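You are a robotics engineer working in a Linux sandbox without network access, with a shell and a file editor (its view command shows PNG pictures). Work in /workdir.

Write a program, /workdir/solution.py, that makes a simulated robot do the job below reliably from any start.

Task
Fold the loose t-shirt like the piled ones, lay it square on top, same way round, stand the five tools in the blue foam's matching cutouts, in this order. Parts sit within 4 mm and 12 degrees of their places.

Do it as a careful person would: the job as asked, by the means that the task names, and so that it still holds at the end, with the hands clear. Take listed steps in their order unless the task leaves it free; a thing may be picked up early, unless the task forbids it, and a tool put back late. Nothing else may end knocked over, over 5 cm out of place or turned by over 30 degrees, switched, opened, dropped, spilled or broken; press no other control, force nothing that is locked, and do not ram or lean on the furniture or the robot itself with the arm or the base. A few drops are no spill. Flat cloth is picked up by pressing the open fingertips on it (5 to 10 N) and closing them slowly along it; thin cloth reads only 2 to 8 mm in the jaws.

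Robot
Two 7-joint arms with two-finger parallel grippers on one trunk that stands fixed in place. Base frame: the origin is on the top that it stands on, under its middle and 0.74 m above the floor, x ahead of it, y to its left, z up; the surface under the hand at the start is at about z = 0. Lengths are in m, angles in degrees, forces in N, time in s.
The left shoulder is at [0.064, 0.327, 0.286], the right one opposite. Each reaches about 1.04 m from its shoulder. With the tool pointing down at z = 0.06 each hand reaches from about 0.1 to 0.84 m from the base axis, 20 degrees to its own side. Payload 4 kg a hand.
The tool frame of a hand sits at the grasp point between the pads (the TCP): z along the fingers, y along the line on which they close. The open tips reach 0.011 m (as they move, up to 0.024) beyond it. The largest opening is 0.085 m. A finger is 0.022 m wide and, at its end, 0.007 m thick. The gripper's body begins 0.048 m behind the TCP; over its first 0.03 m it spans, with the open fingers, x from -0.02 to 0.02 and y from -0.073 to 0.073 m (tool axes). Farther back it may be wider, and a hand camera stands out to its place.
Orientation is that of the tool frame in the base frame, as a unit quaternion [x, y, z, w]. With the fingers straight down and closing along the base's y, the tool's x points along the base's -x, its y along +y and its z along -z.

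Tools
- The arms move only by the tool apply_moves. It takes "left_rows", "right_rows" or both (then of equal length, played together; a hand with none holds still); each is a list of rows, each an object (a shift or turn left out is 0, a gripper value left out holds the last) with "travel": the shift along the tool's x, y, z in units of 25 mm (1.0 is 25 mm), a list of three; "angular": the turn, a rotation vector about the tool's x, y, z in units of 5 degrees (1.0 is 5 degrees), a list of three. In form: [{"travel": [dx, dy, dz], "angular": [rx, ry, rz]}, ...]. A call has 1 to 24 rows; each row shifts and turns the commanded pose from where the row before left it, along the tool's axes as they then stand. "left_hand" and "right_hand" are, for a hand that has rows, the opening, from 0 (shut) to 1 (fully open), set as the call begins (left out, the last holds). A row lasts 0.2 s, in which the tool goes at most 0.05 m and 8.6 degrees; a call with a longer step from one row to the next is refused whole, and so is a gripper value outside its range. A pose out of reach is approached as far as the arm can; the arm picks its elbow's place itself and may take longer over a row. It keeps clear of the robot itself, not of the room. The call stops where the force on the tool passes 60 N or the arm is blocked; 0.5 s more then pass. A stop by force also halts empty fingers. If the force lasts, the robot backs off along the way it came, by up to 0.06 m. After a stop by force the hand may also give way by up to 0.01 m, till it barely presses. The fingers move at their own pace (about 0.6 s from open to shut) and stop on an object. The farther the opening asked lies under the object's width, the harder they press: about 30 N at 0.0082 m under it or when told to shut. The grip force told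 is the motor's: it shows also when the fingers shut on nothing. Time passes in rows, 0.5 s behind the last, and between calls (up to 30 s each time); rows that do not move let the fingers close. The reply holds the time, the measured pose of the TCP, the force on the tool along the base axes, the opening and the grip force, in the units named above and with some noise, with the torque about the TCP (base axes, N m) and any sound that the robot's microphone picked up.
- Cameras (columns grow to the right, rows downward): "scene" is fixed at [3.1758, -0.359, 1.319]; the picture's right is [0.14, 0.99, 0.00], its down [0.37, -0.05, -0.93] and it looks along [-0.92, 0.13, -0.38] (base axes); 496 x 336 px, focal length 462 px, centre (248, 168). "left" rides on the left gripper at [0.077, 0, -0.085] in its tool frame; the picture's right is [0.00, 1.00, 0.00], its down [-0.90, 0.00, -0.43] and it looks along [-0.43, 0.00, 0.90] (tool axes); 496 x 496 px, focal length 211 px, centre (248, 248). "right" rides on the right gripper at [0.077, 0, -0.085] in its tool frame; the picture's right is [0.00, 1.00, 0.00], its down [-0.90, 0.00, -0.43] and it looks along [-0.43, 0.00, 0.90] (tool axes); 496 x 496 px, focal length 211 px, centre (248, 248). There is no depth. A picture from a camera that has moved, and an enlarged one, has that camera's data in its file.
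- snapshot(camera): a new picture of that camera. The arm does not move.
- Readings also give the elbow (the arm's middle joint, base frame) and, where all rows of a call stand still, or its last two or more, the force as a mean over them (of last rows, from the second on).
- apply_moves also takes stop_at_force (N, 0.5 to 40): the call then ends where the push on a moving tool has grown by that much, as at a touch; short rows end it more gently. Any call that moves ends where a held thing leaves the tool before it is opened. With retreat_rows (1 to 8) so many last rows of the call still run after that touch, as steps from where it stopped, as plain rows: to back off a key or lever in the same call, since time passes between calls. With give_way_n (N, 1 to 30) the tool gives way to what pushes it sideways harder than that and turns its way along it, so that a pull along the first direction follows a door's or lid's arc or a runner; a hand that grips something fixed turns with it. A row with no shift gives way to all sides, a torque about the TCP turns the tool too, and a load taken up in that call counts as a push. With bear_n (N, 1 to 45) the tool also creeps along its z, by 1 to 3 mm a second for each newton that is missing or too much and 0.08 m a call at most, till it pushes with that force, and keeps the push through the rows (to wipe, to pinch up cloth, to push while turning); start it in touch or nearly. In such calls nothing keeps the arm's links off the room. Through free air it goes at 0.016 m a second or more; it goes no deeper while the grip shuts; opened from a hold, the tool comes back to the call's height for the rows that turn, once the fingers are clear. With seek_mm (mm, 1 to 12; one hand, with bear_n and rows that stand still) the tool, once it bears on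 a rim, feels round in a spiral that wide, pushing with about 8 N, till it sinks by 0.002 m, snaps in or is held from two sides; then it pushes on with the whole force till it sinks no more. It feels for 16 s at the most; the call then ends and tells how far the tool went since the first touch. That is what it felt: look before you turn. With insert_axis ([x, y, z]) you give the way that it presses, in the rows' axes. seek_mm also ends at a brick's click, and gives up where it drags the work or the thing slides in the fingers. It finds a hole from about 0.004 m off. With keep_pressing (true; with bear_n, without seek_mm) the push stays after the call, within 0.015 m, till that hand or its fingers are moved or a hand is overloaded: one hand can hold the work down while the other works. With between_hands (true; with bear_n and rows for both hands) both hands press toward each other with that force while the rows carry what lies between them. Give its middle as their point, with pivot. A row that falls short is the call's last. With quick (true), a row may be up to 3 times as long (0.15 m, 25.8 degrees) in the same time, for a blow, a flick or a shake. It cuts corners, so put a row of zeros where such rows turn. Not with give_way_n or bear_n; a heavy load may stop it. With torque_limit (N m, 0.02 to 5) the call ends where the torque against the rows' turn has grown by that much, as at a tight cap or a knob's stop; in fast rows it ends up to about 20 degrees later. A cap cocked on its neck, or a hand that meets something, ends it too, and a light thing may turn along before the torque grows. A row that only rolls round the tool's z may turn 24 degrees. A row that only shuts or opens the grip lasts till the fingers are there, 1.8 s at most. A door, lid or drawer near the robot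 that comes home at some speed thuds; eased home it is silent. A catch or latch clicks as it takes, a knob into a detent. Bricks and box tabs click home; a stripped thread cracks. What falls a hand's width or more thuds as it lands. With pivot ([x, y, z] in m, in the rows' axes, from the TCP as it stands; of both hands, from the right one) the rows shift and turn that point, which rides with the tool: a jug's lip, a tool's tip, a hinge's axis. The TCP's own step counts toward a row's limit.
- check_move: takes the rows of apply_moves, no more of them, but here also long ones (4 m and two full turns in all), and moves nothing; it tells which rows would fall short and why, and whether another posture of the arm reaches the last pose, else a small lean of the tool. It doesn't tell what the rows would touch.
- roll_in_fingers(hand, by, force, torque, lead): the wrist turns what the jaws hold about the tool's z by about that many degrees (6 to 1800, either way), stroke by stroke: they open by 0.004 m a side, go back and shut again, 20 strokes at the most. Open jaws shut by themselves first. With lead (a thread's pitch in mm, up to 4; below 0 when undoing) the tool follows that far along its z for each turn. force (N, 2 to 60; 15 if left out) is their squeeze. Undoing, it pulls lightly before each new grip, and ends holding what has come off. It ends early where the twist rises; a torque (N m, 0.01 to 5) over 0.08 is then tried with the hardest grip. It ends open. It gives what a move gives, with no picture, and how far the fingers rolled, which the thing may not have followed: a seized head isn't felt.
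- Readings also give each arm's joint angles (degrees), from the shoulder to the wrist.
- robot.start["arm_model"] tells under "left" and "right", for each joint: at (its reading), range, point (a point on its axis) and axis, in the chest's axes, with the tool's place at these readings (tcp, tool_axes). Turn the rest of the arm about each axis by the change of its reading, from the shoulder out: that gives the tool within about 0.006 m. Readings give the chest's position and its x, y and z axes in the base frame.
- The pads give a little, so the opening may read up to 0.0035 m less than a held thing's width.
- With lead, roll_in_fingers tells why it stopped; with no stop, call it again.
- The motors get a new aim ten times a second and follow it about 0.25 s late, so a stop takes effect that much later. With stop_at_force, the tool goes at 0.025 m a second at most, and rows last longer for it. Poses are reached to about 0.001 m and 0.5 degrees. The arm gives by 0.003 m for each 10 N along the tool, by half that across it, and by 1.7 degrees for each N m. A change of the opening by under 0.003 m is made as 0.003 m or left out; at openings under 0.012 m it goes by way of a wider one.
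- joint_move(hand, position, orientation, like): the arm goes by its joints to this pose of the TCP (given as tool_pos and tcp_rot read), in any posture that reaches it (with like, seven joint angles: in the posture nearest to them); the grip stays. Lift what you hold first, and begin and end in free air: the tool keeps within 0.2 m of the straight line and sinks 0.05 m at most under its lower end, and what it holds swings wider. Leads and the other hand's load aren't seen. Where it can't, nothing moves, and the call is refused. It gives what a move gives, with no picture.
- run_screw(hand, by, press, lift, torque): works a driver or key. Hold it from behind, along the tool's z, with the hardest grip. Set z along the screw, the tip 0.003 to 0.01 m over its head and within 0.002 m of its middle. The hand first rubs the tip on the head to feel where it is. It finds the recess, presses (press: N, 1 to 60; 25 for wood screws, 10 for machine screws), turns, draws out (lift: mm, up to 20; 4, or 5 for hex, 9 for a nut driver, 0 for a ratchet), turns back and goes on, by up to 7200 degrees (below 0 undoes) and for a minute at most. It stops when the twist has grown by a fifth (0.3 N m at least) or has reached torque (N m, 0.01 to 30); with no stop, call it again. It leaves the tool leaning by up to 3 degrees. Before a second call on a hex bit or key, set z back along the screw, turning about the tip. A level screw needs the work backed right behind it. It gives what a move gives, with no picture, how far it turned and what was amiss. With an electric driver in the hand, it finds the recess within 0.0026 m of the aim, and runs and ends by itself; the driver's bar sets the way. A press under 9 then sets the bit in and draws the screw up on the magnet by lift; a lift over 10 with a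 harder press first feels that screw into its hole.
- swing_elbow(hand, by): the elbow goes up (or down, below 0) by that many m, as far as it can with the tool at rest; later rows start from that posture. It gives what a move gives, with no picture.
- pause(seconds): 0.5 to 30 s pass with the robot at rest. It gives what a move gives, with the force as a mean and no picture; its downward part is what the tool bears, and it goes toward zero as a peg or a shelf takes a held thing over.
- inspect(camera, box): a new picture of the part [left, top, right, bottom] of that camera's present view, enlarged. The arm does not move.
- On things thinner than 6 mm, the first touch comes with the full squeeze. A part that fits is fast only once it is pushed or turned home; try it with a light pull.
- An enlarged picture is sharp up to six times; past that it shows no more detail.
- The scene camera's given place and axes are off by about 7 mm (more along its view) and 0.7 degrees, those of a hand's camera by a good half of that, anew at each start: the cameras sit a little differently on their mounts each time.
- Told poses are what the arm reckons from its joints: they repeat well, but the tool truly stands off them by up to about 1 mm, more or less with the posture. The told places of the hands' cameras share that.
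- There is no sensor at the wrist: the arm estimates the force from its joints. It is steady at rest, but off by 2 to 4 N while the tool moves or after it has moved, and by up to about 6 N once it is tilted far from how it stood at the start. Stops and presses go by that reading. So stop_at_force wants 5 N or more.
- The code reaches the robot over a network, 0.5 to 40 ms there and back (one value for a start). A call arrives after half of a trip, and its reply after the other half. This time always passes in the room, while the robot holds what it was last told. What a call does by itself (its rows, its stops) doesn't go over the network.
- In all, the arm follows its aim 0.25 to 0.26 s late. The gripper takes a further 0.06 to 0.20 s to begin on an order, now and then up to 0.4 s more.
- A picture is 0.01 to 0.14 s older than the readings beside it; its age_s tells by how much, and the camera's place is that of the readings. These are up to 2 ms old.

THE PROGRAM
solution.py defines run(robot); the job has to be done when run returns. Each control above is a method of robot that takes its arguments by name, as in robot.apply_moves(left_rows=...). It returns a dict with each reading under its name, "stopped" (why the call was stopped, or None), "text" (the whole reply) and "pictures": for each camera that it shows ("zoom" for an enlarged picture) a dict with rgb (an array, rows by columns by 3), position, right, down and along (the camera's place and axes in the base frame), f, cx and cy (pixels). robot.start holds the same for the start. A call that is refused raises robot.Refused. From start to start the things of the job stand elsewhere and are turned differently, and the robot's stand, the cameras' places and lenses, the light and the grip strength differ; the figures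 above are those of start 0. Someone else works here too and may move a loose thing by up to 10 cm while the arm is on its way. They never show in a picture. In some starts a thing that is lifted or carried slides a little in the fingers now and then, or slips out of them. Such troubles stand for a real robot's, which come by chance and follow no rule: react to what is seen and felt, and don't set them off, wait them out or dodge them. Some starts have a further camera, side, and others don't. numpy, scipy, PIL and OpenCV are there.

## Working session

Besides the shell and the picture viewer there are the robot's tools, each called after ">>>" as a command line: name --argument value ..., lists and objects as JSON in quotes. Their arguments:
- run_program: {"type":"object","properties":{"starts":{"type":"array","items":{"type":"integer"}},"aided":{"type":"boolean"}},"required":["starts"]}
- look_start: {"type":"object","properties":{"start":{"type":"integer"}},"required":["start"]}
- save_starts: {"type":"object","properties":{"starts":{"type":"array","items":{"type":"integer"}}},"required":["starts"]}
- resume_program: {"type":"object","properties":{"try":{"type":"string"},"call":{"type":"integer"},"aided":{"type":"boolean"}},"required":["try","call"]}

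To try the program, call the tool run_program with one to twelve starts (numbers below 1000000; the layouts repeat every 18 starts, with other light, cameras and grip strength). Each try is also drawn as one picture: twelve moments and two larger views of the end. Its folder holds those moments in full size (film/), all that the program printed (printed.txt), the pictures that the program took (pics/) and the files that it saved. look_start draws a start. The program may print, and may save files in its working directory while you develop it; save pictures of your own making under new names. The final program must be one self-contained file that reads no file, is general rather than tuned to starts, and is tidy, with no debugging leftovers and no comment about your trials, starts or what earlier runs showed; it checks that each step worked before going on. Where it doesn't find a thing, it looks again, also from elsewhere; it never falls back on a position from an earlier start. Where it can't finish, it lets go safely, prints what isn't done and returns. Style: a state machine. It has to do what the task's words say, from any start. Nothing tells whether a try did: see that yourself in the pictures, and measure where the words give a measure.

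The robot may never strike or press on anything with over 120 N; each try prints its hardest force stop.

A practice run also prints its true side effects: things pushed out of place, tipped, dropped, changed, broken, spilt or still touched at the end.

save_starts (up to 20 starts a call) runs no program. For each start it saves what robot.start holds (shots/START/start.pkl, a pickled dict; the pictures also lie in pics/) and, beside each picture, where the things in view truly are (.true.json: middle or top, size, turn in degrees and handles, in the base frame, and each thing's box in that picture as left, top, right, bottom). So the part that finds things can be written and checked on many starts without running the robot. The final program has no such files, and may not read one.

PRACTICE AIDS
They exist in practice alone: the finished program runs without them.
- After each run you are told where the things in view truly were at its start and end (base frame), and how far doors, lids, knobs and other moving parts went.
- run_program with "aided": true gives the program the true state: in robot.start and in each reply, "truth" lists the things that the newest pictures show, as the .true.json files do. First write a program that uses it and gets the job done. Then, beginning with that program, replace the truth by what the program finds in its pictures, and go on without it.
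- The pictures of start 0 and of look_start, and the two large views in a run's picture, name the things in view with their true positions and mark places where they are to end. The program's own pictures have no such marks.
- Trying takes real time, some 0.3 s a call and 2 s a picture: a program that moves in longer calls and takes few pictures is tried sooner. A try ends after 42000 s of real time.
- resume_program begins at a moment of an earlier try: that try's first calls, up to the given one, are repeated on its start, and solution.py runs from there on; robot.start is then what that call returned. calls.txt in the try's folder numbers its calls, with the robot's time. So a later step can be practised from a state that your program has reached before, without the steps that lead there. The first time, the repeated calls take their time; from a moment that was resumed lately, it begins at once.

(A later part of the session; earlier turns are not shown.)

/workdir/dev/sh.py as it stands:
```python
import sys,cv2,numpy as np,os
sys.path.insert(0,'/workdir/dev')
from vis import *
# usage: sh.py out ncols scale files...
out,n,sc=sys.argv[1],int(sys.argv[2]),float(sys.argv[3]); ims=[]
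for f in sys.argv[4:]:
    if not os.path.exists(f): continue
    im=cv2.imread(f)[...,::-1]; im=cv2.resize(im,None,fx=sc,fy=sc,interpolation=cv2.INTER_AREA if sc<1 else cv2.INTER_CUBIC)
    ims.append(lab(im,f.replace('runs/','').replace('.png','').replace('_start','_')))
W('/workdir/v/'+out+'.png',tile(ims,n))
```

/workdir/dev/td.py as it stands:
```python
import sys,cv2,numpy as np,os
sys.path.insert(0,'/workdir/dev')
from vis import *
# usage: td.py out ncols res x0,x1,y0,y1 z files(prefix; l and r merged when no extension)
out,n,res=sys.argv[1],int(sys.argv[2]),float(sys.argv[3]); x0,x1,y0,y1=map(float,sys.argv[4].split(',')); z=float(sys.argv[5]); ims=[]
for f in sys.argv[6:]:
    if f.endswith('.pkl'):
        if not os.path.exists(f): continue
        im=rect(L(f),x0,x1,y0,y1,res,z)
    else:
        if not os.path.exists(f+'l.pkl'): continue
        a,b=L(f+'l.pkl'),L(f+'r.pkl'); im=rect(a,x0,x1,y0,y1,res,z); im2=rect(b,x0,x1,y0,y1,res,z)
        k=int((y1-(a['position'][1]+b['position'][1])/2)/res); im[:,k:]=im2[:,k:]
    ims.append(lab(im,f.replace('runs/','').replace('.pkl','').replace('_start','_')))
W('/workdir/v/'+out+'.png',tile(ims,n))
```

View /workdir/v/a.png

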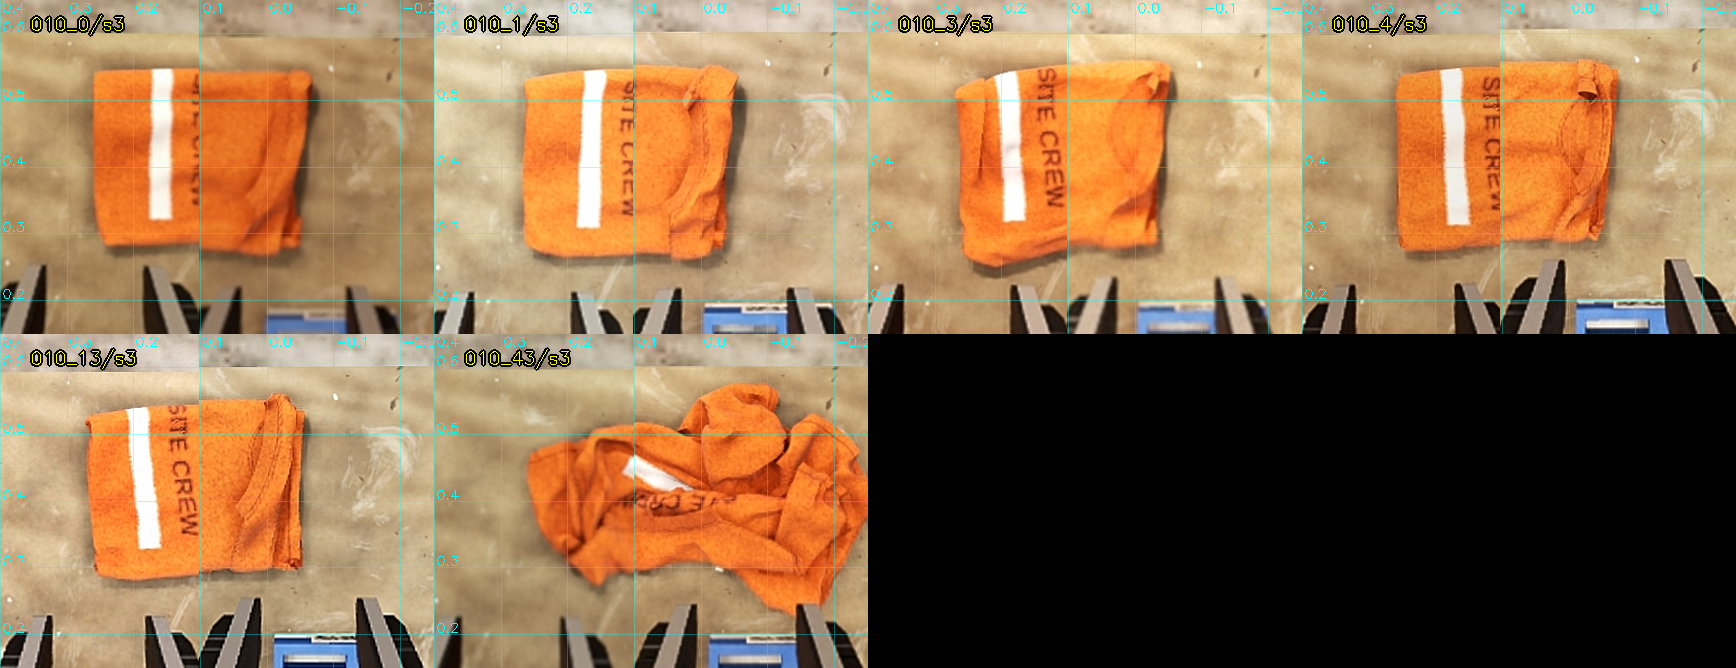

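View /workdir/v/b.png

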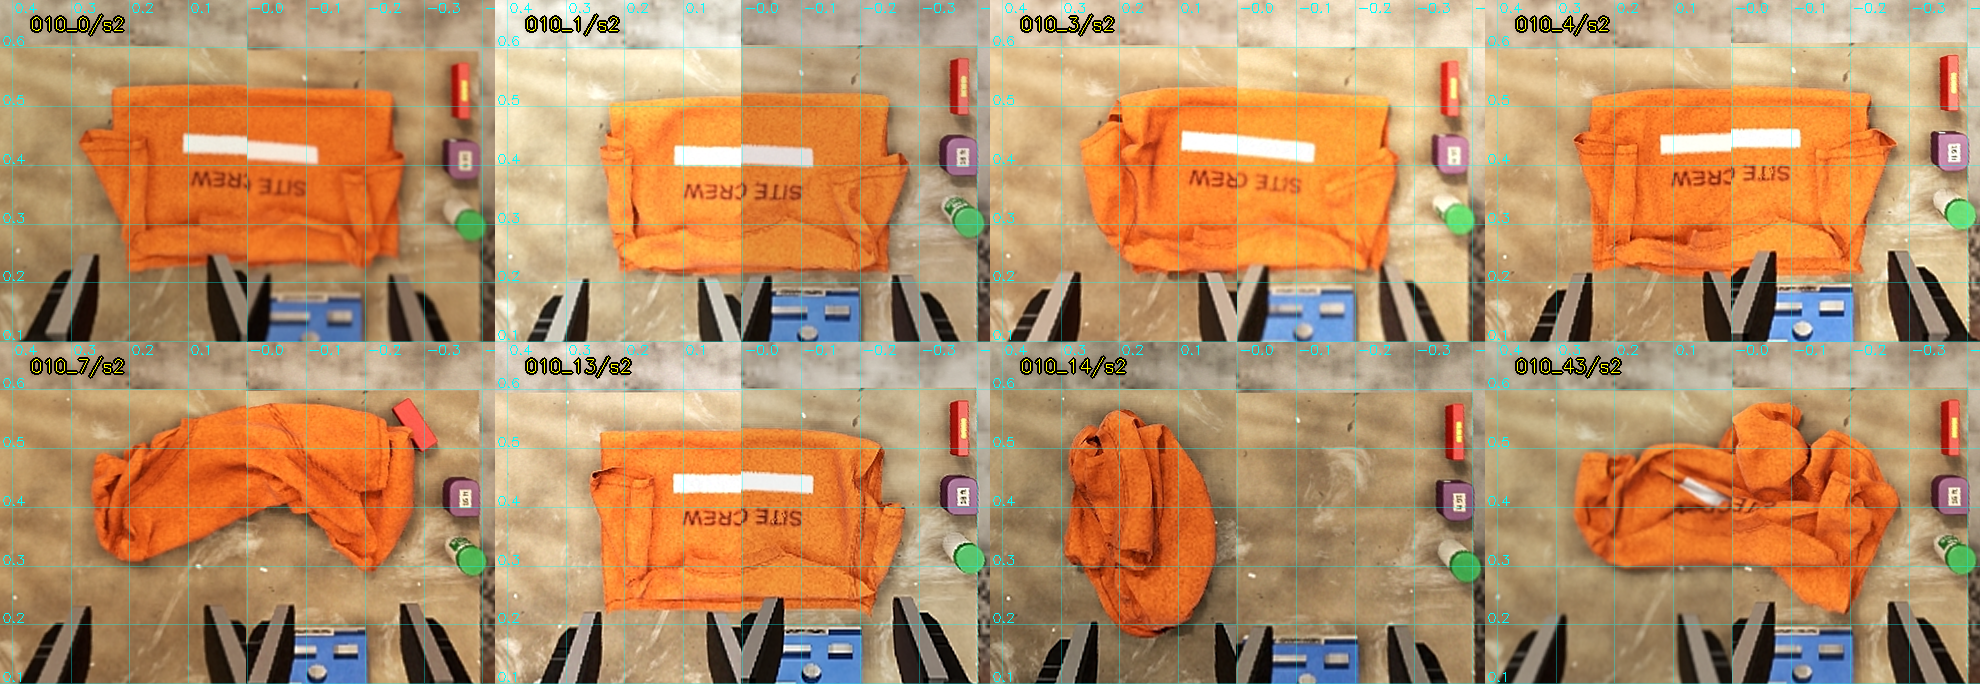

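View /workdir/v/c.png

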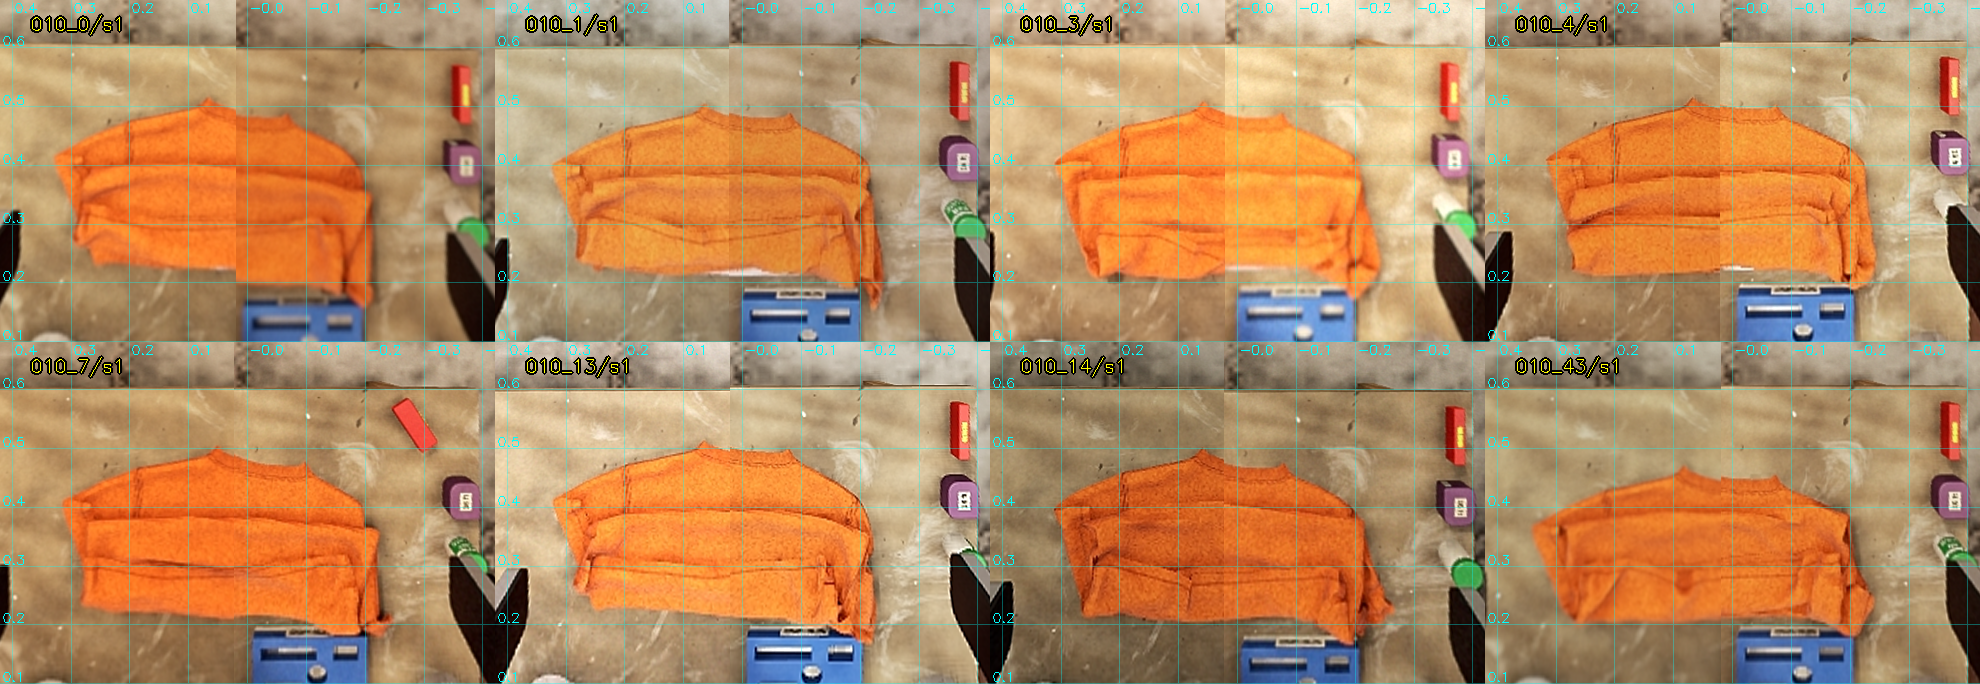

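```bash
cd /workdir; for s in 7 14 43 1 3 4 13; do echo == $s; grep -v SHIRT runs/010_start$s/log.txt | sed 's/ q\[[^]]*\]//g' | cut -c1-200 | sed -n '2,22p'; done; python3 dev/sh.py a 4 1 runs/010_start{0,1,7,43}/h1.png runs/010_start{0,1,7,43}/w1.png runs/010_start{0,1,7,43}/h2.png
```

```text
== 7
[40] bear t=75.7 real=248 | l [0.487 0.448 0.002] g42.2 F[-1.8  0.9  1.9] gf0.1 | r [0.513 0.101 0.003] g41.9 F[-1.7  1.2  5.6] gf0.5
[41] shut 0.014 t=77.1 real=285 | l [0.488 0.448 0.003] g11.9 F[-1.3 -0.5  7.4] gf0.6 | r [0.514 0.103 0.005] g14.5 F[-0.6  2.7  7. ] gf1.6
[42] shut 0 t=82.6 real=554 | l [0.488 0.447 0.003] g4.0 F[-0.2 -0.8  7.1] gf10.3 | r [0.514 0.102 0.004] g4.3 F[-2.   1.4  7.5] gf28.6
[43] hang t=87.2 real=736 | l [0.68  0.274 0.577] g4.0 F[-1.8 -0.9  0.2] gf10.7 | r [ 0.68  -0.153  0.578] g4.3 F[-1.9  2.5  0.8] gf28.3
[49] s1 t=96.5 real=969 | l [0.559 0.179 0.36 ] g85.1 F[-1.2  0.8  0.6] gf0.0 | r [ 0.56  -0.139  0.361] g85.1 F[-1.4  0.7  1. ] gf0.1
shoulders -0.023 0.47400000000000025 0.3910000000000002
[54] bear t=106.0 real=1053 | l [0.455 0.152 0.001] g41.9 F[-0.3  1.4  4.5] gf0.7 | r [ 0.373 -0.198  0.004] g42.2 F[-1.   1.6  6.5] gf1.4
[55] shut 0.014 t=107.5 real=1128 | l [0.456 0.151 0.003] g13.5 F[ 0.1 -0.5  7.6] gf2.4 | r [ 0.374 -0.196  0.006] g14.5 F[-1.2  3.3  6.8] gf2.0
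[56] shut 0 t=113.0 real=1417 | l [0.456 0.151 0.003] g3.3 F[-1.5 -1.4  7.3] gf28.9 | r [ 0.373 -0.196  0.006] g7.3 F[-0.7  3.1  7.3] gf6.0
[57] hang2 t=118.1 real=1618 | l [0.233 0.186 0.659] g3.3 F[-1.9  2.1  0. ] gf29.6 | r [ 0.227 -0.187  0.657] g5.9 F[-1.3  2.   1.1] gf2.9
hem 0.44199999999999995
[67] s2 t=131.6 real=1945 | l [0.451 0.16  0.361] g43.2 F[ 0.8 -0.2  0.5] gf0.0 | r [ 0.45  -0.16   0.361] g42.9 F[-1.6  0.7  0.8] gf0.0
== 14
[40] bear t=72.9 real=252 | l [ 0.535  0.448 -0.001] g42.4 F[-1.8 -1.5  6.8] gf1.0 | r [0.566 0.103 0.003] g42.4 F[-1.2 -0.8  6.3] gf0.4
[41] shut 0.008 t=74.2 real=294 | l [0.537 0.446 0.001] g7.6 F[-0.3 -2.8  7.2] gf1.6 | r [0.568 0.104 0.004] g7.6 F[-0.2  1.1  7.9] gf5.1
[42] shut 0 t=79.7 real=580 | l [0.537 0.447 0.002] g2.9 F[-0.2 -1.7  5.8] gf31.2 | r [0.568 0.104 0.004] g7.6 F[0.2 1.4 6.7] gf4.3
[43] hang t=84.5 real=764 | l [0.681 0.274 0.574] g2.9 F[ 0.  -1.5 -2. ] gf30.7 | r [ 0.679 -0.153  0.577] g4.7 F[-1.1  1.  -1.3] gf39.7
[49] s1 t=93.5 real=1004 | l [0.56  0.18  0.359] g84.7 F[-0.5 -1.4 -1.7] gf0.0 | r [ 0.56  -0.14   0.359] g85.1 F[-0.6 -0.4  0.6] gf0.1
shoulders -0.005 0.46500000000000025 0.4110000000000002
[54] bear t=103.2 real=1114 | l [ 0.446  0.169 -0.   ] g42.8 F[-1.5  1.4  8.4] gf1.1 | r [ 0.393 -0.18   0.004] g41.6 F[ 0.2 -1.1  5.7] gf0.3
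[55] shut 0.008 t=104.9 real=1212 | l [0.447 0.168 0.002] g5.1 F[-1.4  0.8  7.5] gf5.8 | r [ 0.394 -0.18   0.006] g8.0 F[ 0.  -0.2  6.9] gf5.9
[56] shut 0 t=110.4 real=1484 | l [0.447 0.168 0.002] g5.1 F[-2.3  0.3  7.8] gf5.2 | r [ 0.394 -0.18   0.006] g8.0 F[ 0.  -0.2  6.9] gf5.1
[57] hang2 t=111.7 real=1544 | l [0.455 0.179 0.11 ] g3.2 F[ 0.7 -0.4 -0.9] gf39.5 | r [ 0.443 -0.19   0.111] g0.0 F[ 0.1 -0.3  1.2] gf31.8
hem 0.35950000000000004
[68] s2 t=130.8 real=2108 | l [0.45  0.159 0.36 ] g42.0 F[-0.4 -0.4 -2.1] gf0.1 | r [ 0.451 -0.16   0.36 ] g42.4 F[-0.1 -0.8 -0.7] gf0.0
== 43
[40] bear t=78.3 real=246 | l [0.488 0.448 0.002] g42.0 F[-0.9  0.7  2.3] gf0.0 | r [0.513 0.101 0.003] g42.4 F[-0.9  1.9  5.7] gf0.3
[41] shut 0.009 t=79.6 real=283 | l [0.489 0.447 0.002] g8.4 F[-2.4  0.5  7.9] gf0.9 | r [0.513 0.102 0.004] g9.2 F[-1.6  2.4  6.1] gf1.4
[42] shut 0 t=81.2 real=339 | l [0.489 0.448 0.002] g2.7 F[-0.9 -0.3  7.3] gf43.7 | r [0.513 0.102 0.004] g4.8 F[-1.8 -0.2  6.7] gf25.8
[43] hang t=85.8 real=550 | l [0.679 0.274 0.577] g2.7 F[-1.4  0.3 -0.9] gf43.6 | r [ 0.682 -0.154  0.576] g4.4 F[-2.4  3.9 -0.2] gf44.7
[49] s1 t=94.6 real=835 | l [0.558 0.178 0.36 ] g85.3 F[-1.1  1.7  2.1] gf0.0 | r [ 0.56  -0.14   0.359] g85.3 F[0.6 0.6 0.9] gf0.1
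shoulders 0.003 0.4370000000000002 0.3990000000000002
[54] bear t=104.0 real=918 | l [0.42  0.178 0.   ] g42.0 F[-3.1  0.3  6.7] gf1.1 | r [ 0.381 -0.173  0.004] g42.0 F[-0.7  1.4  6.6] gf1.1
[55] shut 0.009 t=106.0 real=993 | l [0.42  0.176 0.003] g4.8 F[-1.4 -2.4  5.1] gf4.1 | r [ 0.382 -0.172  0.006] g10.7 F[0.2 1.8 7.3] gf4.9
[56] shut 0 t=111.5 real=1294 | l [0.42  0.176 0.002] g3.2 F[-3.1 -1.8  7.5] gf43.7 | r [ 0.382 -0.172  0.006] g6.3 F[-1.8  2.5  7. ] gf21.7
[57] hang2 t=116.4 real=1507 | l [0.232 0.183 0.659] g3.2 F[-0.6  0.   0.2] gf43.5 | r [ 0.232 -0.18   0.659] g4.8 F[-0.6  1.9  0.4] gf43.6
hem 0.458
[67] s2 t=135.8 real=2112 | l [0.45  0.16  0.361] g42.4 F[-0.7 -0.3 -0.4] gf0.2 | r [ 0.45 -0.16  0.36] g42.8 F[-1.3  1.3  0.5] gf0.0
span 0.2940000000000001 0.49400000000000027
[70] bear t=140.6 real=2181 | l [ 0.48   0.15  -0.008] g74.3 F[-1.3  0.7 25. ] gf9.9 | r [ 0.313  0.157 -0.009] g73.5 F[-0.8  0.9 23.7] gf10.0
[71] shut 0.009 t=146.1 real=2406 | l [ 0.479  0.15  -0.032] g75.6 F[-4.3  1.6 30.8] gf11.2 | r [ 0.313  0.154 -0.033] g77.7 F[-2.7 -1.1 30.2] gf12.0
[72] shut 0 t=151.6 real=2574 | l [ 0.479  0.15  -0.032] g75.2 F[-3.9  1.3 29.2] gf11.4 | r [ 0.314  0.154 -0.033] g77.7 F[-2.8 -1.1 30.4] gf11.8
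[75] hang3 t=153.3 real=2612 | l [0.475 0.159 0.11 ] g0.0 F[ 1.3 -1.8  0. ] gf33.1 | r [0.314 0.133 0.107] g0.0 F[-0.8  1.5  0.7] gf31.4
[78] draped t=161.0 real=2642 | l [0.305 0.186 0.014] g0.0 F[0.5 0.1 0.9] gf33.8 | r [0.305 0.014 0.014] g0.0 F[0.2 2.3 1.2] gf31.5
[83] s3 t=165.5 real=2683 | l [0.449 0.26  0.36 ] g34.0 F[ 0.2  1.1 -0.5] gf0.1 | r [ 0.45  -0.061  0.359] g34.0 F[-0.6  2.5  0.8] gf0.1
== 1
[40] bear t=74.6 real=263 | l [0.491 0.435 0.   ] g43.2 F[-1.1  0.9  7.6] gf1.2 | r [0.5   0.089 0.002] g42.8 F[-1.5 -0.5  5.9] gf1.2
[41] shut 0.009 t=76.3 real=329 | l [0.493 0.433 0.003] g9.2 F[-0.6 -1.   7.1] gf1.7 | r [0.501 0.091 0.004] g7.6 F[0.2 1.5 6.8] gf4.3
[42] shut 0 t=81.8 real=603 | l [0.493 0.433 0.003] g3.2 F[-0.7  0.3  7.8] gf22.1 | r [0.501 0.09  0.004] g7.6 F[0.6 1.6 7. ] gf3.8
[43] hang t=86.4 real=769 | l [0.681 0.276 0.574] g3.2 F[-0.2 -1.7 -1.3] gf21.6 | r [ 0.684 -0.155  0.574] g4.8 F[-1.2  3.1 -1.7] gf21.9
[49] s1 t=95.4 real=984 | l [0.56  0.178 0.359] g85.1 F[ 0.  -1.2 -0.3] gf0.1 | r [ 0.56  -0.139  0.36 ] g85.1 F[-0.6 -0.8 -1.5] gf0.1
shoulders -0.011 0.47000000000000025 0.4270000000000002
[53] bear t=104.3 real=1083 | l [0.451 0.164 0.001] g42.3 F[-1.3  0.6  6.7] gf0.6 | r [ 0.408 -0.185  0.   ] g42.3 F[-1.5 -0.7  7.6] gf1.1
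[54] shut 0.009 t=106.0 real=1169 | l [0.452 0.163 0.003] g8.7 F[0.7 0.3 6. ] gf3.4 | r [ 0.408 -0.182  0.002] g9.9 F[-1.4  1.4  5.9] gf2.0
[55] shut 0 t=107.6 real=1237 | l [0.452 0.162 0.003] g3.7 F[0.2 0.7 8.6] gf22.1 | r [ 0.408 -0.182  0.002] g3.9 F[-1.6  2.3  5.8] gf22.0
[56] hang2 t=112.5 real=1442 | l [0.234 0.185 0.659] g3.7 F[ 0.7 -3.3 -0.9] gf22.5 | r [ 0.235 -0.18   0.658] g3.9 F[-1.4  4.6 -2.4] gf21.9
hem 0.24
[66] s2 t=128.1 real=1845 | l [0.449 0.16  0.36 ] g42.3 F[-0.6 -1.2 -0.7] gf0.1 | r [ 0.45  -0.159  0.359] g42.8 F[-0.6 -0.2 -0.9] gf0.0
span 0.21500000000000002 0.5060000000000002
[69] bear t=132.9 real=1925 | l [ 0.489  0.144 -0.002] g63.7 F[-3.4 -0.4 19.7] gf6.4 | r [ 0.233  0.144 -0.003] g62.8 F[-0.7 -3.9 19. ] gf5.9
[70] shut 0.009 t=135.2 real=2017 | l [0.492 0.142 0.004] g12.4 F[ 1.2 -0.2 20.6] gf9.5 | r [0.234 0.146 0.003] g12.4 F[ 0.3 -3.8 19.9] gf7.1
[71] shut 0 t=136.7 real=2082 | l [0.492 0.142 0.004] g8.7 F[ 1.8 -1.  20.2] gf21.8 | r [0.234 0.146 0.003] g8.0 F[ 0.1 -3.  19.5] gf21.6
[74] hang3 t=141.8 real=2259 | l [0.283 0.228 0.553] g7.6 F[-0.1  0.2 -0.6] gf20.9 | r [ 0.285 -0.032  0.549] g6.9 F[ 0.1 -0.2 -0.7] gf19.2
[76] draped t=146.4 real=2415 | l [0.306 0.23  0.015] g7.6 F[ 1.7 -0.8  2.7] gf20.9 | r [ 0.305 -0.033  0.015] g6.9 F[ 0.4  0.2 -0.7] gf19.6
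[81] s3 t=150.9 real=2500 | l [0.45  0.261 0.359] g33.6 F[-0.2 -0.7 -1.9] gf0.1 | r [ 0.45 -0.06  0.36] g33.6 F[ 0.1 -0.7 -0.4] gf0.0
== 3
[40] bear t=77.2 real=271 | l [0.502 0.449 0.002] g42.5 F[ 0.6 -0.3  5.1] gf0.4 | r [0.518 0.103 0.002] g43.1 F[-1.7 -2.1  5.6] gf1.2
[41] shut 0.009 t=78.5 real=313 | l [0.503 0.448 0.004] g7.9 F[ 0.6 -2.2  8.9] gf1.5 | r [0.519 0.105 0.005] g8.8 F[-0.5 -0.3  7.8] gf1.7
[42] shut 0 t=79.5 real=356 | l [0.503 0.448 0.004] g3.3 F[ 1.5 -1.8  6.9] gf25.4 | r [0.519 0.104 0.004] g4.4 F[-0.4  1.   7.2] gf24.1
[43] hang t=84.1 real=572 | l [0.679 0.276 0.577] g3.3 F[ 0.4 -2.5  1.1] gf25.3 | r [ 0.679 -0.153  0.575] g4.4 F[-0.7 -0.1 -1.6] gf22.5
[49] s1 t=93.2 real=858 | l [0.561 0.179 0.36 ] g85.1 F[ 1.1 -0.4  1.2] gf0.2 | r [ 0.56 -0.14  0.36] g84.7 F[ 0.4 -0.4 -0.2] gf0.0
shoulders -0.007 0.47200000000000025 0.4280000000000002
[54] bear t=102.7 real=940 | l [0.454 0.168 0.001] g42.0 F[-0.5 -0.6  7.7] gf1.2 | r [ 0.41  -0.183  0.   ] g42.5 F[-1.6 -1.7  8.5] gf1.0
[55] shut 0.009 t=104.8 real=1016 | l [0.454 0.167 0.004] g7.9 F[ 0.4 -3.2  6.4] gf4.2 | r [ 0.411 -0.181  0.003] g8.4 F[ 0.1 -0.2  6.7] gf2.7
[56] shut 0 t=110.3 real=1287 | l [0.454 0.167 0.004] g7.9 F[ 0.4 -2.4  6.5] gf3.6 | r [ 0.411 -0.181  0.002] g4.0 F[-1.5  1.9  6.6] gf24.3
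[57] hang2 t=115.1 real=1484 | l [0.235 0.183 0.659] g3.3 F[-0.8 -3.6 -1.7] gf27.5 | r [ 0.23  -0.18   0.657] g4.0 F[-0.5  1.1  0.1] gf23.3
hem 0.238
[67] s2 t=130.5 real=1904 | l [0.449 0.16  0.36 ] g42.0 F[-0.1  1.3  0.7] gf0.0 | r [ 0.45  -0.16   0.359] g42.9 F[-1.2 -0.3 -0.4] gf0.1
span 0.21500000000000002 0.5150000000000003
[70] bear t=135.3 real=1992 | l [ 0.497  0.143 -0.007] g85.6 F[-1.3  0.4  9.9] gf1.0 | r [ 0.231  0.141 -0.011] g85.1 F[-1.1 -2.5  9.8] gf0.1
[71] shut 0.009 t=138.9 real=2141 | l [0.498 0.142 0.007] g9.9 F[ 1.5 -0.4  8.3] gf4.8 | r [0.233 0.146 0.002] g10.3 F[-1.9  3.3 11.4] gf5.4
[72] shut 0 t=139.8 real=2182 | l [0.498 0.143 0.006] g7.7 F[ 1.9 -0.8 10.2] gf26.1 | r [0.233 0.145 0.003] g5.3 F[-0.3  2.3 10.7] gf34.6
[75] hang3 t=144.9 real=2358 | l [0.28  0.238 0.556] g7.3 F[ 1.6 -0.4 -0.9] gf25.7 | r [ 0.284 -0.036  0.553] g4.8 F[ 0.6  0.4 -2. ] gf34.9
[77] draped t=149.4 real=2493 | l [0.307 0.232 0.015] g7.3 F[ 1.8 -0.4  2.3] gf24.8 | r [ 0.305 -0.034  0.015] g4.8 F[ 0.3 -0.6 -1.3] gf34.9
[82] s3 t=153.9 real=2557 | l [0.45  0.26  0.361] g34.1 F[ 1.  -1.  -0.7] gf0.1 | r [ 0.449 -0.058  0.36 ] g34.1 F[ 1.  -0.3 -1.8] gf0.0
== 4
[40] bear t=79.6 real=266 | l [0.534 0.419 0.   ] g42.4 F[-2.  -0.6  7. ] gf0.3 | r [0.544 0.072 0.003] g42.4 F[-1.8 -1.3  6.1] gf0.5
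[41] shut 0.009 t=81.2 real=314 | l [0.535 0.418 0.002] g8.8 F[ 1.2 -2.3  7.4] gf1.2 | r [0.545 0.073 0.004] g5.6 F[-1.1  0.3  7.4] gf6.0
[42] shut 0 t=86.7 real=583 | l [0.535 0.418 0.002] g3.2 F[ 0.  -2.   6.2] gf36.2 | r [0.545 0.073 0.004] g5.2 F[-1.  -0.6  6.9] gf6.7
[43] hang t=91.3 real=748 | l [0.681 0.274 0.576] g3.2 F[ 0.4 -4.  -1.1] gf35.9 | r [ 0.678 -0.156  0.576] g5.2 F[ 0.1  1.7 -1.1] gf6.0
[49] s1 t=100.4 real=968 | l [0.559 0.179 0.36 ] g85.2 F[ 0.5 -0.9  0.1] gf0.0 | r [ 0.559 -0.14   0.36 ] g84.8 F[-0.7 -1.5 -1.4] gf0.1
shoulders 0.0 0.47800000000000026 0.4430000000000002
[54] bear t=110.7 real=1075 | l [0.459 0.175 0.   ] g42.8 F[-1.8 -0.5  6.1] gf0.2 | r [ 0.426 -0.175  0.   ] g42.8 F[-0.9 -1.2  7.2] gf1.1
[55] shut 0.009 t=112.5 real=1166 | l [0.46  0.173 0.003] g8.8 F[-1.2 -1.9  7.2] gf2.8 | r [ 0.427 -0.172  0.002] g8.1 F[-1.5  2.5  7.3] gf2.4
[56] shut 0 t=113.6 real=1219 | l [0.46  0.173 0.003] g3.6 F[-0.9 -2.1  7.3] gf22.2 | r [ 0.426 -0.173  0.002] g3.2 F[-1.1  1.4  7.7] gf26.3
[57] hang2 t=118.7 real=1423 | l [0.232 0.181 0.659] g3.6 F[ 2.2 -6.2 -2.5] gf21.8 | r [ 0.235 -0.181  0.659] g3.2 F[ 1.9  2.  -0.4] gf25.6
hem 0.2345
[67] s2 t=133.8 real=1828 | l [0.449 0.159 0.36 ] g42.4 F[-1.3 -1.5 -0.5] gf0.1 | r [ 0.45  -0.159  0.36 ] g42.0 F[-0.8  0.3 -1.5] gf0.2
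span 0.22200000000000003 0.5280000000000002
[70] bear t=138.9 real=1908 | l [ 0.511  0.148 -0.001] g61.2 F[-2.   1.  10.1] gf2.7 | r [ 0.237  0.147 -0.002] g60.8 F[-1.6 -3.6 10.7] gf2.6
[71] shut 0.009 t=141.5 real=2013 | l [0.513 0.148 0.005] g9.2 F[ 0.7 -1.8 10. ] gf10.1 | r [0.237 0.147 0.004] g7.5 F[ 0.6 -2.7  9.9] gf2.4
[72] shut 0 t=142.4 real=2059 | l [0.513 0.148 0.005] g6.4 F[ 0.3 -1.3 10. ] gf29.9 | r [0.237 0.147 0.004] g4.0 F[-0.3 -4.2 12. ] gf30.9
[75] hang3 t=147.7 real=2238 | l [0.279 0.239 0.555] g6.0 F[ 1.2 -1.5 -1.3] gf28.2 | r [ 0.277 -0.042  0.556] g4.0 F[ 0.5 -1.3 -0.9] gf29.3
[77] draped t=152.2 real=2385 | l [0.307 0.24  0.015] g6.0 F[ 2.  -0.6  3.5] gf27.3 | r [ 0.306 -0.04   0.014] g4.0 F[ 0.8 -0.4  0.4] gf29.4
[82] s3 t=156.8 real=2479 | l [0.449 0.26  0.36 ] g34.1 F[ 0.  -0.5 -0.3] gf0.0 | r [ 0.449 -0.058  0.361] g33.5 F[-0.4 -0.9 -0.2] gf0.0
== 13
[56] bear t=109.0 real=391 | l [0.517 0.449 0.001] g42.9 F[-2.8 -1.4  6.2] gf0.5 | r [0.533 0.103 0.002] g41.9 F[0.  1.2 6.3] gf0.6
[57] shut 0 t=111.0 real=485 | l [0.518 0.449 0.002] g2.9 F[-0.1 -1.7  6.8] gf35.4 | r [0.533 0.103 0.004] g4.5 F[0.3 3.4 7.8] gf25.6
[58] hang t=115.5 real=669 | l [0.681 0.275 0.576] g2.9 F[-1.2 -2.7  0.4] gf35.7 | r [ 0.68  -0.156  0.575] g3.8 F[ 0.   3.4 -2. ] gf25.2
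[64] s1 t=124.3 real=901 | l [0.56  0.178 0.36 ] g85.1 F[-1.3 -0.2  0.7] gf0.1 | r [ 0.559 -0.14   0.36 ] g85.1 F[ 0.5  0.2 -0.1] gf0.1
shoulders -0.003 0.47900000000000026 0.4300000000000002
[69] bear t=133.7 real=976 | l [0.46  0.172 0.001] g42.2 F[-1.2 -0.6  3.2] gf0.2 | r [ 0.411 -0.177  0.   ] g41.6 F[0.3 0.2 6.3] gf0.4
[70] shut 0 t=139.2 real=1230 | l [0.461 0.17  0.003] g3.8 F[-0.5 -2.6  7.1] gf7.2 | r [ 0.413 -0.175  0.002] g3.8 F[1.  2.4 6.8] gf9.7
[71] hang2 t=144.0 real=1419 | l [0.229 0.182 0.658] g3.8 F[ 0.4 -3.2 -4. ] gf7.1 | r [ 0.231 -0.182  0.658] g3.5 F[-0.3  3.4 -2.4] gf9.2
hem 0.2375
[81] s2 t=159.2 real=1811 | l [0.45 0.16 0.36] g43.2 F[-1.9 -0.3 -0.7] gf0.1 | r [ 0.45 -0.16  0.36] g42.9 F[ 0.3  0.4 -0.5] gf0.0
span 0.22400000000000003 0.5300000000000002
[84] bear t=164.1 real=1892 | l [ 0.513  0.154 -0.001] g60.5 F[-2.1  0.1  9.1] gf2.3 | r [0.239 0.153 0.   ] g60.5 F[-3.4 -0.9 10.3] gf2.7
[85] shut 0 t=169.6 real=2107 | l [0.514 0.153 0.005] g8.0 F[-0.5 -0.8  9.2] gf9.8 | r [0.24  0.153 0.005] g3.5 F[ 0.1 -3.6 11.3] gf41.8
[88] hang3 t=174.6 real=2255 | l [0.28  0.243 0.556] g7.0 F[-1.  -1.2 -1.5] gf6.1 | r [ 0.278 -0.042  0.554] g3.5 F[ 1.  1. -2.] gf41.8
[90] draped t=179.1 real=2383 | l [0.307 0.239 0.015] g7.0 F[-0.4  0.8  3.4] gf6.9 | r [ 0.306 -0.04   0.015] g3.5 F[1.7 1.6 2. ] gf41.6
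[95] s3 t=183.8 real=2459 | l [0.449 0.259 0.36 ] g34.6 F[-1.4 -0.6  0.8] gf0.0 | r [ 0.452 -0.058  0.359] g33.6 F[ 0.9 -0.9 -1.2] gf0.0
```

View /workdir/v/a.png

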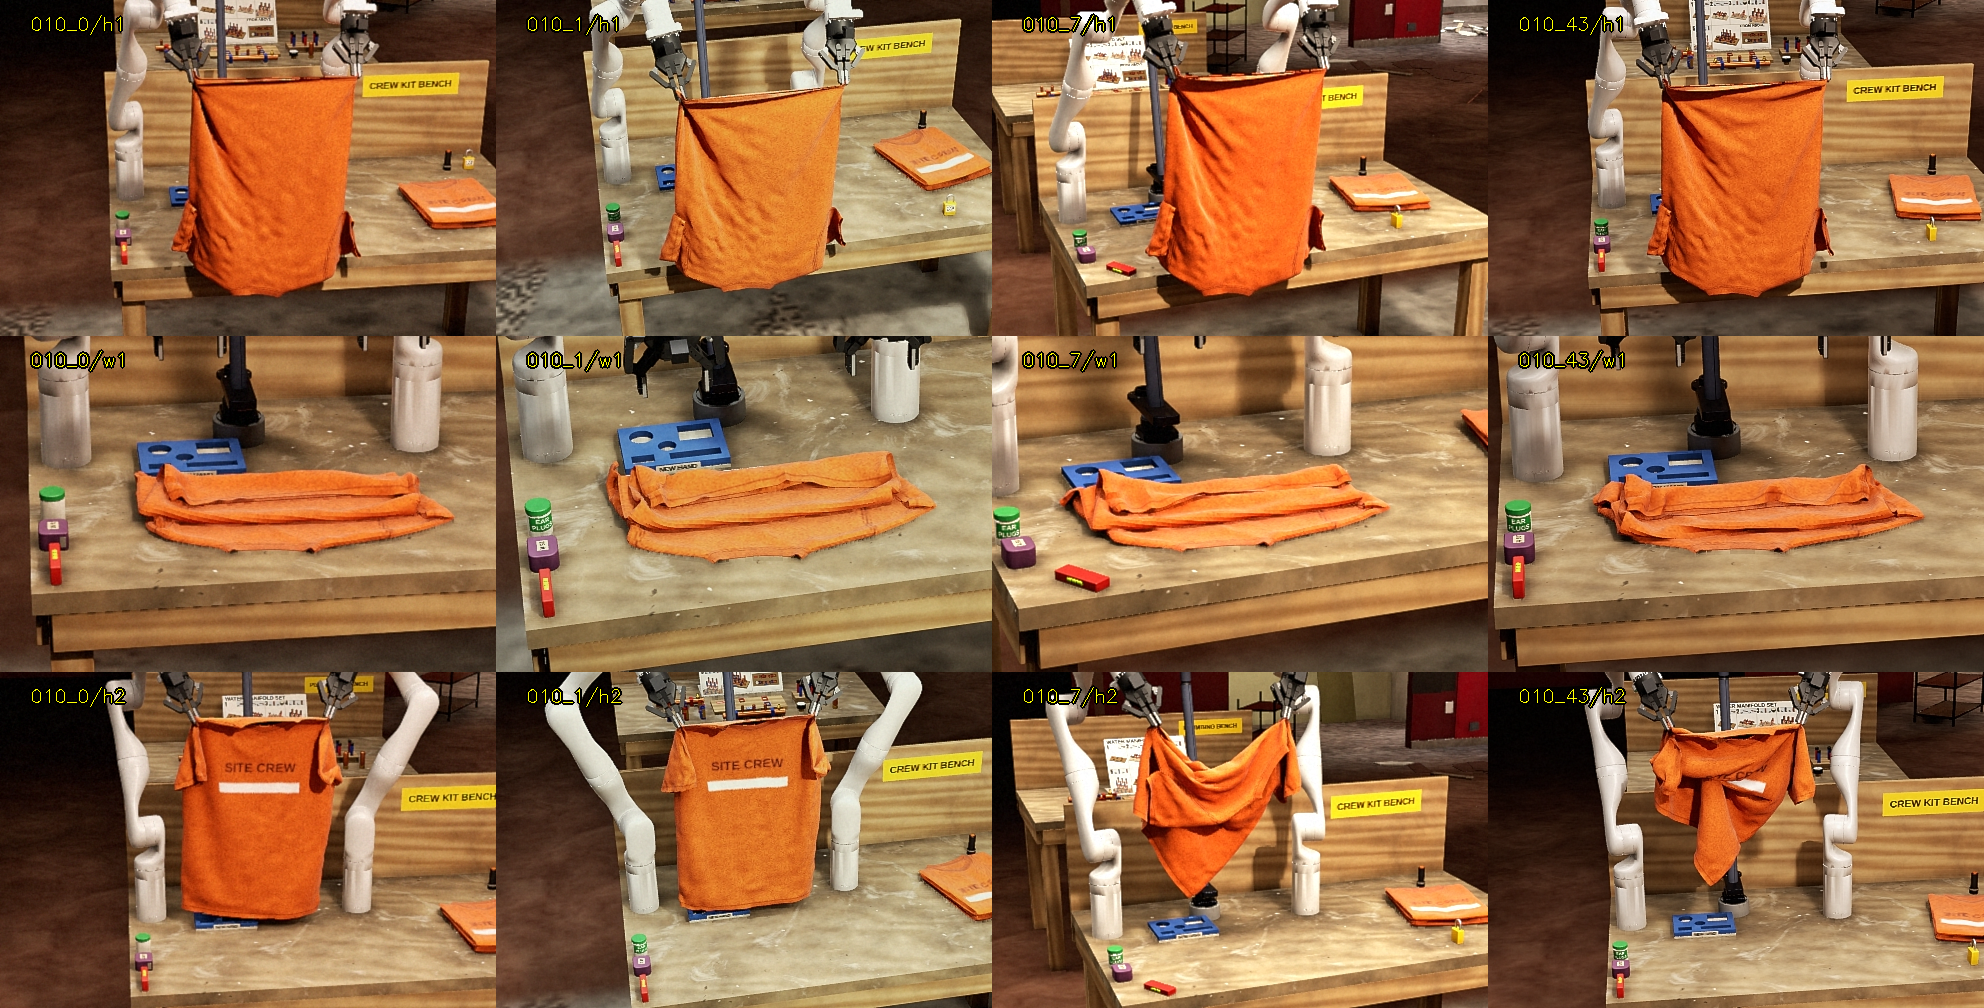

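```bash
cd /workdir; cat dev/e3.py; ls runs/009_start0 | tr '\n' ' '; python3 dev/td.py c 4 0.0019 0.1,0.68,-0.42,0.47 0.005 runs/009_start{0,1,2,3,4,5,7,9,13,14,43,187}/s1; python3 dev/td.py b 4 0.0019 0.1,0.68,-0.42,0.47 0.005 runs/009_start{0,1,2,3,4,5,7,9,13,14,43,187}/s2
```

```text
HS=('left','right')
def both(C,v,w,z,c):
    c=c if isinstance(c,tuple) else (c,c)
    return {'left':(C+v*w/2+A(0,0,z),c[0]),'right':(C-v*w/2+A(0,0,z),c[1])}
PIN={'R':dict(op=.042,F=7),'R1':dict(op=.06,F=10),'R2':dict(op=.085,F=15),'S0':dict(op=.045,F=8,tilt=0,scoop=1),'S7':dict(op=.045,F=8,tilt=7,scoop=1),'SF':dict(op=.05,F=8,tilt=7,scoop=1,follow=1),'SD':dict(op=.055,F=8,tilt=5,scoop=1,diag=1)}
def take(b,E,k,inset=.02):
    """E: hand -> (edge point, inward direction, camera azimuth)"""
    P=PIN[k]; op=P['op']; T={}
    for h,(e,n,c) in E.items():
        p=e+n*((op/2-.008)*(.9 if P.get('diag') else 1) if P.get('scoop') else inset); lv=None
        if P.get('tilt'):
            y=U(c+90); y=y*np.sign(y@n); lv=y*P['tilt']
            a=U(az(h,p)); r=np.hypot(*(p-SH[h])[:2]); w=p-.3335*np.sin(np.radians(lv)); rw=np.hypot(*(w-SH[h])[:2]); x=U(c)*np.sign(U(c)@a)
            if rw<.24: lv=lv-x*min(12,np.degrees((.24-rw)/.3335/max(.4,x@a)))
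            if rw>.70: lv=lv+x*min(12,np.degrees((rw-.70)/.3335/max(.4,x@a)))
        T[h]=(p,c,lv)
    z=.008+(.024-tip(op))*-1+(op/2+.007)*np.sin(np.radians(P.get('tilt',0)))
    run_way(b,[{h:(T[h][0]+A(0,0,.07),)+T[h][1:] for h in T},{**{h:(T[h][0]+A(0,0,z),)+T[h][1:] for h in T},'step':.025}],step=.048,hands={h:min(1,op/.085) for h in T},tag='approach')
    still(b,T,5,bear_n=P['F']); brief(b,'bear')
    if P.get('follow'):
        for g in (.036,.022,0):
            b.go(**{h:(b.pos(h)+E[h][1]*(.007 if g else .008),None) for h in T},hands={h:g/.085 for h in T},bear_n=P['F']); brief(b,'step')
        still(b,T,1,bear_n=P['F'])
    else: still(b,T,1,bear_n=P['F'],**{h+'_hand':0 for h in T})
    brief(b,'shut '+k); return {h:tipof(b,h)*A(1,1,0) for h in T}
def release(b,wipe=False):
    b.grip(left=.4,right=.4); v=nrm((tipof(b,'left')-tipof(b,'right'))*A(1,1,0)); V={'left':v,'right':-v}
    way=[{**{h:(tipof(b,h)+V[h]*.045+A(0,0,.004),None) for h in HS},'step':.025}] if wipe else []
    run_way(b,way+[{h:(tipof(b,h)+V[h]*(.05 if wipe else 0)+A(0,0,.1),None) for h in HS}],step=.045)
def look2(b,name,y=.1):
    run_way(b,[{'left':(A(.45,y+.17,.36),0),'right':(A(.45,y-.17,.36),0)}],step=.048,hands={'left':1,'right':1},tag='survey')
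    P=b.snap('left',name+'l'),b.snap('right',name+'r'); b.shirt(); brief(b,name); watch(b,'w'+name[1:],(.4,y,.05),.5); return P
def line(C,w,pts,c): return [both(A(x,C,0),U(90),w,z,c) for x,z in pts]
VAR={0:('J','R1'),1:('J','R2'),3:('J','S0'),4:('J','S7'),7:('J','SF'),9:('J','SD'),13:('M','S7'),14:('M','SF'),43:('M','S0'),187:('E','S7'),2:('M','R2'),5:('E','SF')}
def run(robot):
    b=Bot(robot); mode,pk=VAR[KEYS[tuple(np.round(robot.start['left_tool_pos'],3))]]; print('VAR',mode,pk); X,Y=U(0),U(90); SHUT={'left':0,'right':0}
    T=prepare(b); S=T['crew t-shirt']; cr,cl=np.array(S['own_corners'][:2])*A(1,1,0); v=nrm(cl-cr); u=A(v[1],-v[0],0); c0=np.degrees(np.arctan2(u[1],u[0]))
    pl=cl-v*.012-u*.018; pr=cr+v*.012-u*.012
    run_way(b,[{'left':(A(*pl[:2],.16),c0),'right':(A(*pr[:2],.16),c0)}],step=.048)
    take(b,{'left':(pl,u,c0),'right':(pr,u,c0)},'R',0); M=(pl+pr)/2
    run_way(b,[both(M,v,.37,.06,c0),both(M-u*.06,v,.41,.3,c0)]+line(.05,.432,[(.255,.69)],0),step=.048,hold=1,hands=SHUT,tag='lift'); brief(b,'hang')
    run_way(b,line(.05,.432,[(.265,.64),(.50,.395),(.34,.235),(.57,.012)],0),step=.045,tag='drape'); release(b); look2(b,'s1',.02)
    S=shirt(b); cr,cl=np.array(S['own_corners'][:2])*A(1,1,0); nk=np.array(S['neck'])*A(1,1,0); y0=nk[1]
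    if mode=='J':
        take(b,{'left':(nk+Y*.185+X*.02,X,0),'right':(nk-Y*.185+X*.02,X,0)},'R',.018)
        run_way(b,[both(A(.36,y0,0),Y,.385,.3,0)],step=.048,hands=SHUT); w=stretch(b)-.01; log('w',w)
        run_way(b,line(0,w,[(.25,.69)],0),step=.048,hold=1); watch(b,'h2',(.35,0,.35),.7)
        run_way(b,line(0,w,[(.245,.62),(.555,.305)],0),step=.045); b.snap('left','m2l'); b.snap('right','m2r'); b.shirt(); S=shirt(b); hx=np.mean([c[0] for c in S['own_corners'][:2]]); log('hem',hx)
        run_way(b,line(0,w,[(np.clip(hx+.022,.22,.32),.012)],0),step=.045); release(b); P=look2(b,'s2',0)
        ya=shirt(b)['neck'][1]+.14; x0,x1=span_x(P[0],ya); log('span',x0,x1)
        K=PIN[pk]; c=45 if K.get('diag') else 90 if K.get('scoop') else 0
        G=take(b,{'left':(A(x0,ya,0),X,c),'right':(A(x1,ya,0),-X,c)},pk); b.snap('left','p3l'); b.snap('right','p3r')
        M=(G['left']+G['right'])/2; w=np.linalg.norm(G['left']-G['right'])
        run_way(b,[both(M,U(180),w,.12,c),both(M-Y*.02,U(150),w,.3,c-30),both(M,U(120),w,.4,c-60),both(A(.45,.15,0),Y,w,.47,c-90)],step=.045,hands=SHUT,tag='lift3'); w=stretch(b,5,.04)-.006; log('w',w)
        run_way(b,line(.15,w,[(.575,.585)],c-90),step=.035,hold=2); brief(b,'hang3'); watch(b,'h3',(.5,.15,.3),.5)
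        run_way(b,line(.15,w,[(.555,.54),(.28,.27),(.55,.014)],c-90),step=.045); brief(b,'draped'); watch(b,'d3',(.4,.15,.05),.35)
        release(b,K.get('scoop')); look2(b,'s3',.15); return
    yc=.2 if mode=='E' else .09
    ps=nk+Y*.143+X*.012; ph=A(cl[0],.05+.216+.015-.103,0); ph[0]=span_x(b.snap('left'),ph[1])[1]; log('A',ps,ph)
    G=take(b,{'left':(ph,-X,0),'right':(ps,X,0)},'R'); M=(ps+ph)/2; w0=np.linalg.norm(G['left']-G['right'])
    run_way(b,[both(M,U(10),w0,.1,0),both((M+A(.42,yc,0))/2,U(50),(w0+.58)/2,.3,45),both(A(.42,yc,0),Y,.59,.45,90)],step=.045,hands=SHUT,tag='lift2'); w=stretch(b,5,.035)-.008; log('w',w)
    run_way(b,line(yc,w,[(.265,.585)],90),step=.04,hold=2); watch(b,'h2',(.4,yc,.3),.65)
    run_way(b,line(yc,w,[(.285,.54),(.56,.272),(.288,.008)],90),step=.045); release(b); P=look2(b,'s2',yc)
    K=PIN[pk]; c=(90,90) if K.get('scoop') else (0,0)
    if mode=='M':
        ys=yc-w/2+.315; x0,x1=span_x(P[1],ys); log('span',x0,x1)
        G=take(b,{'left':(A(x0,ys,0),X,c[0]),'right':(A(x1,ys,0),-X,c[1])},pk); H=.38
    else:
        ys=yc-w/2-.022; x0,x1=span_x(P[1],ys+.04); log('span',x0,x1); c=(0,0)
        G=take(b,{'left':(A(x0+.02,ys,0),Y,0),'right':(A(x1-.02,ys,0),Y,0)},pk); H=.69
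    b.snap('left','p3l'); b.snap('right','p3r'); M=(G['left']+G['right'])/2; w=np.linalg.norm(G['left']-G['right'])+.004
    cc=lambda a:(c[0]+a,c[1]+a)
    if mode=='M':
        run_way(b,[both(M,U(180),w,.38,c),both(M-X*.05,U(150),w,.385,cc(-30)),both(M-X*.12,U(120),w,.385,cc(-60)),both(A(.21,.1,0),Y,w,.385,cc(-90))],step=.045,hold=1,hands=SHUT,tag='lift3'); brief(b,'hang3'); watch(b,'h3',(.3,.1,.2),.45)
        run_way(b,line(.1,w,[(.225,.34),(.56,.014)],cc(-90)),step=.045)
    else:
        run_way(b,[both(M+Y*.05,U(180),w,.2,c),both(A(.4,.1,0),U(150),w,.45,cc(-30)),both(A(.33,.1,0),U(120),w,.6,cc(-60)),both(A(.26,.1,0),Y,w,.69,cc(-90))],step=.045,hold=1,hands=SHUT,tag='lift3'); brief(b,'hang3'); watch(b,'h3',(.3,.1,.35),.65)
        run_way(b,line(.1,w,[(.27,.64),(.57,.335),(.24,.014)],cc(-90)),step=.045)
    brief(b,'draped'); watch(b,'d3',(.4,.1,.05),.35); release(b,K.get('scoop') and mode=='M'); look2(b,'s3',.1)
def dry(f):
    global shirt,span_x
    shirt=lambda b: {'own_corners':[[.24,-.21,0],[.24,.27,0]],'neck':[.255,0,0]}
    span_x=lambda p,y:(.235,.56) if abs(y-.14)<1e-6 else (.275,.58 if y>.17 else .555)
calls.txt d3.pkl d3.png film film.png h2.pkl h2.png h3.pkl h3.png il.pkl il.png ir.pkl ir.png log.txt m2l.pkl m2l.png m2r.pkl m2r.png p3l.pkl p3l.png p3r.pkl p3r.png pics printed.txt s1l.pkl s1l.png s1r.pkl s1r.png s2l.pkl s2l.png s2r.pkl s2r.png s3l.pkl s3l.png s3r.pkl s3r.png solution.py w1.pkl w1.png w2.pkl w2.png w3.pkl w3.png 
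```

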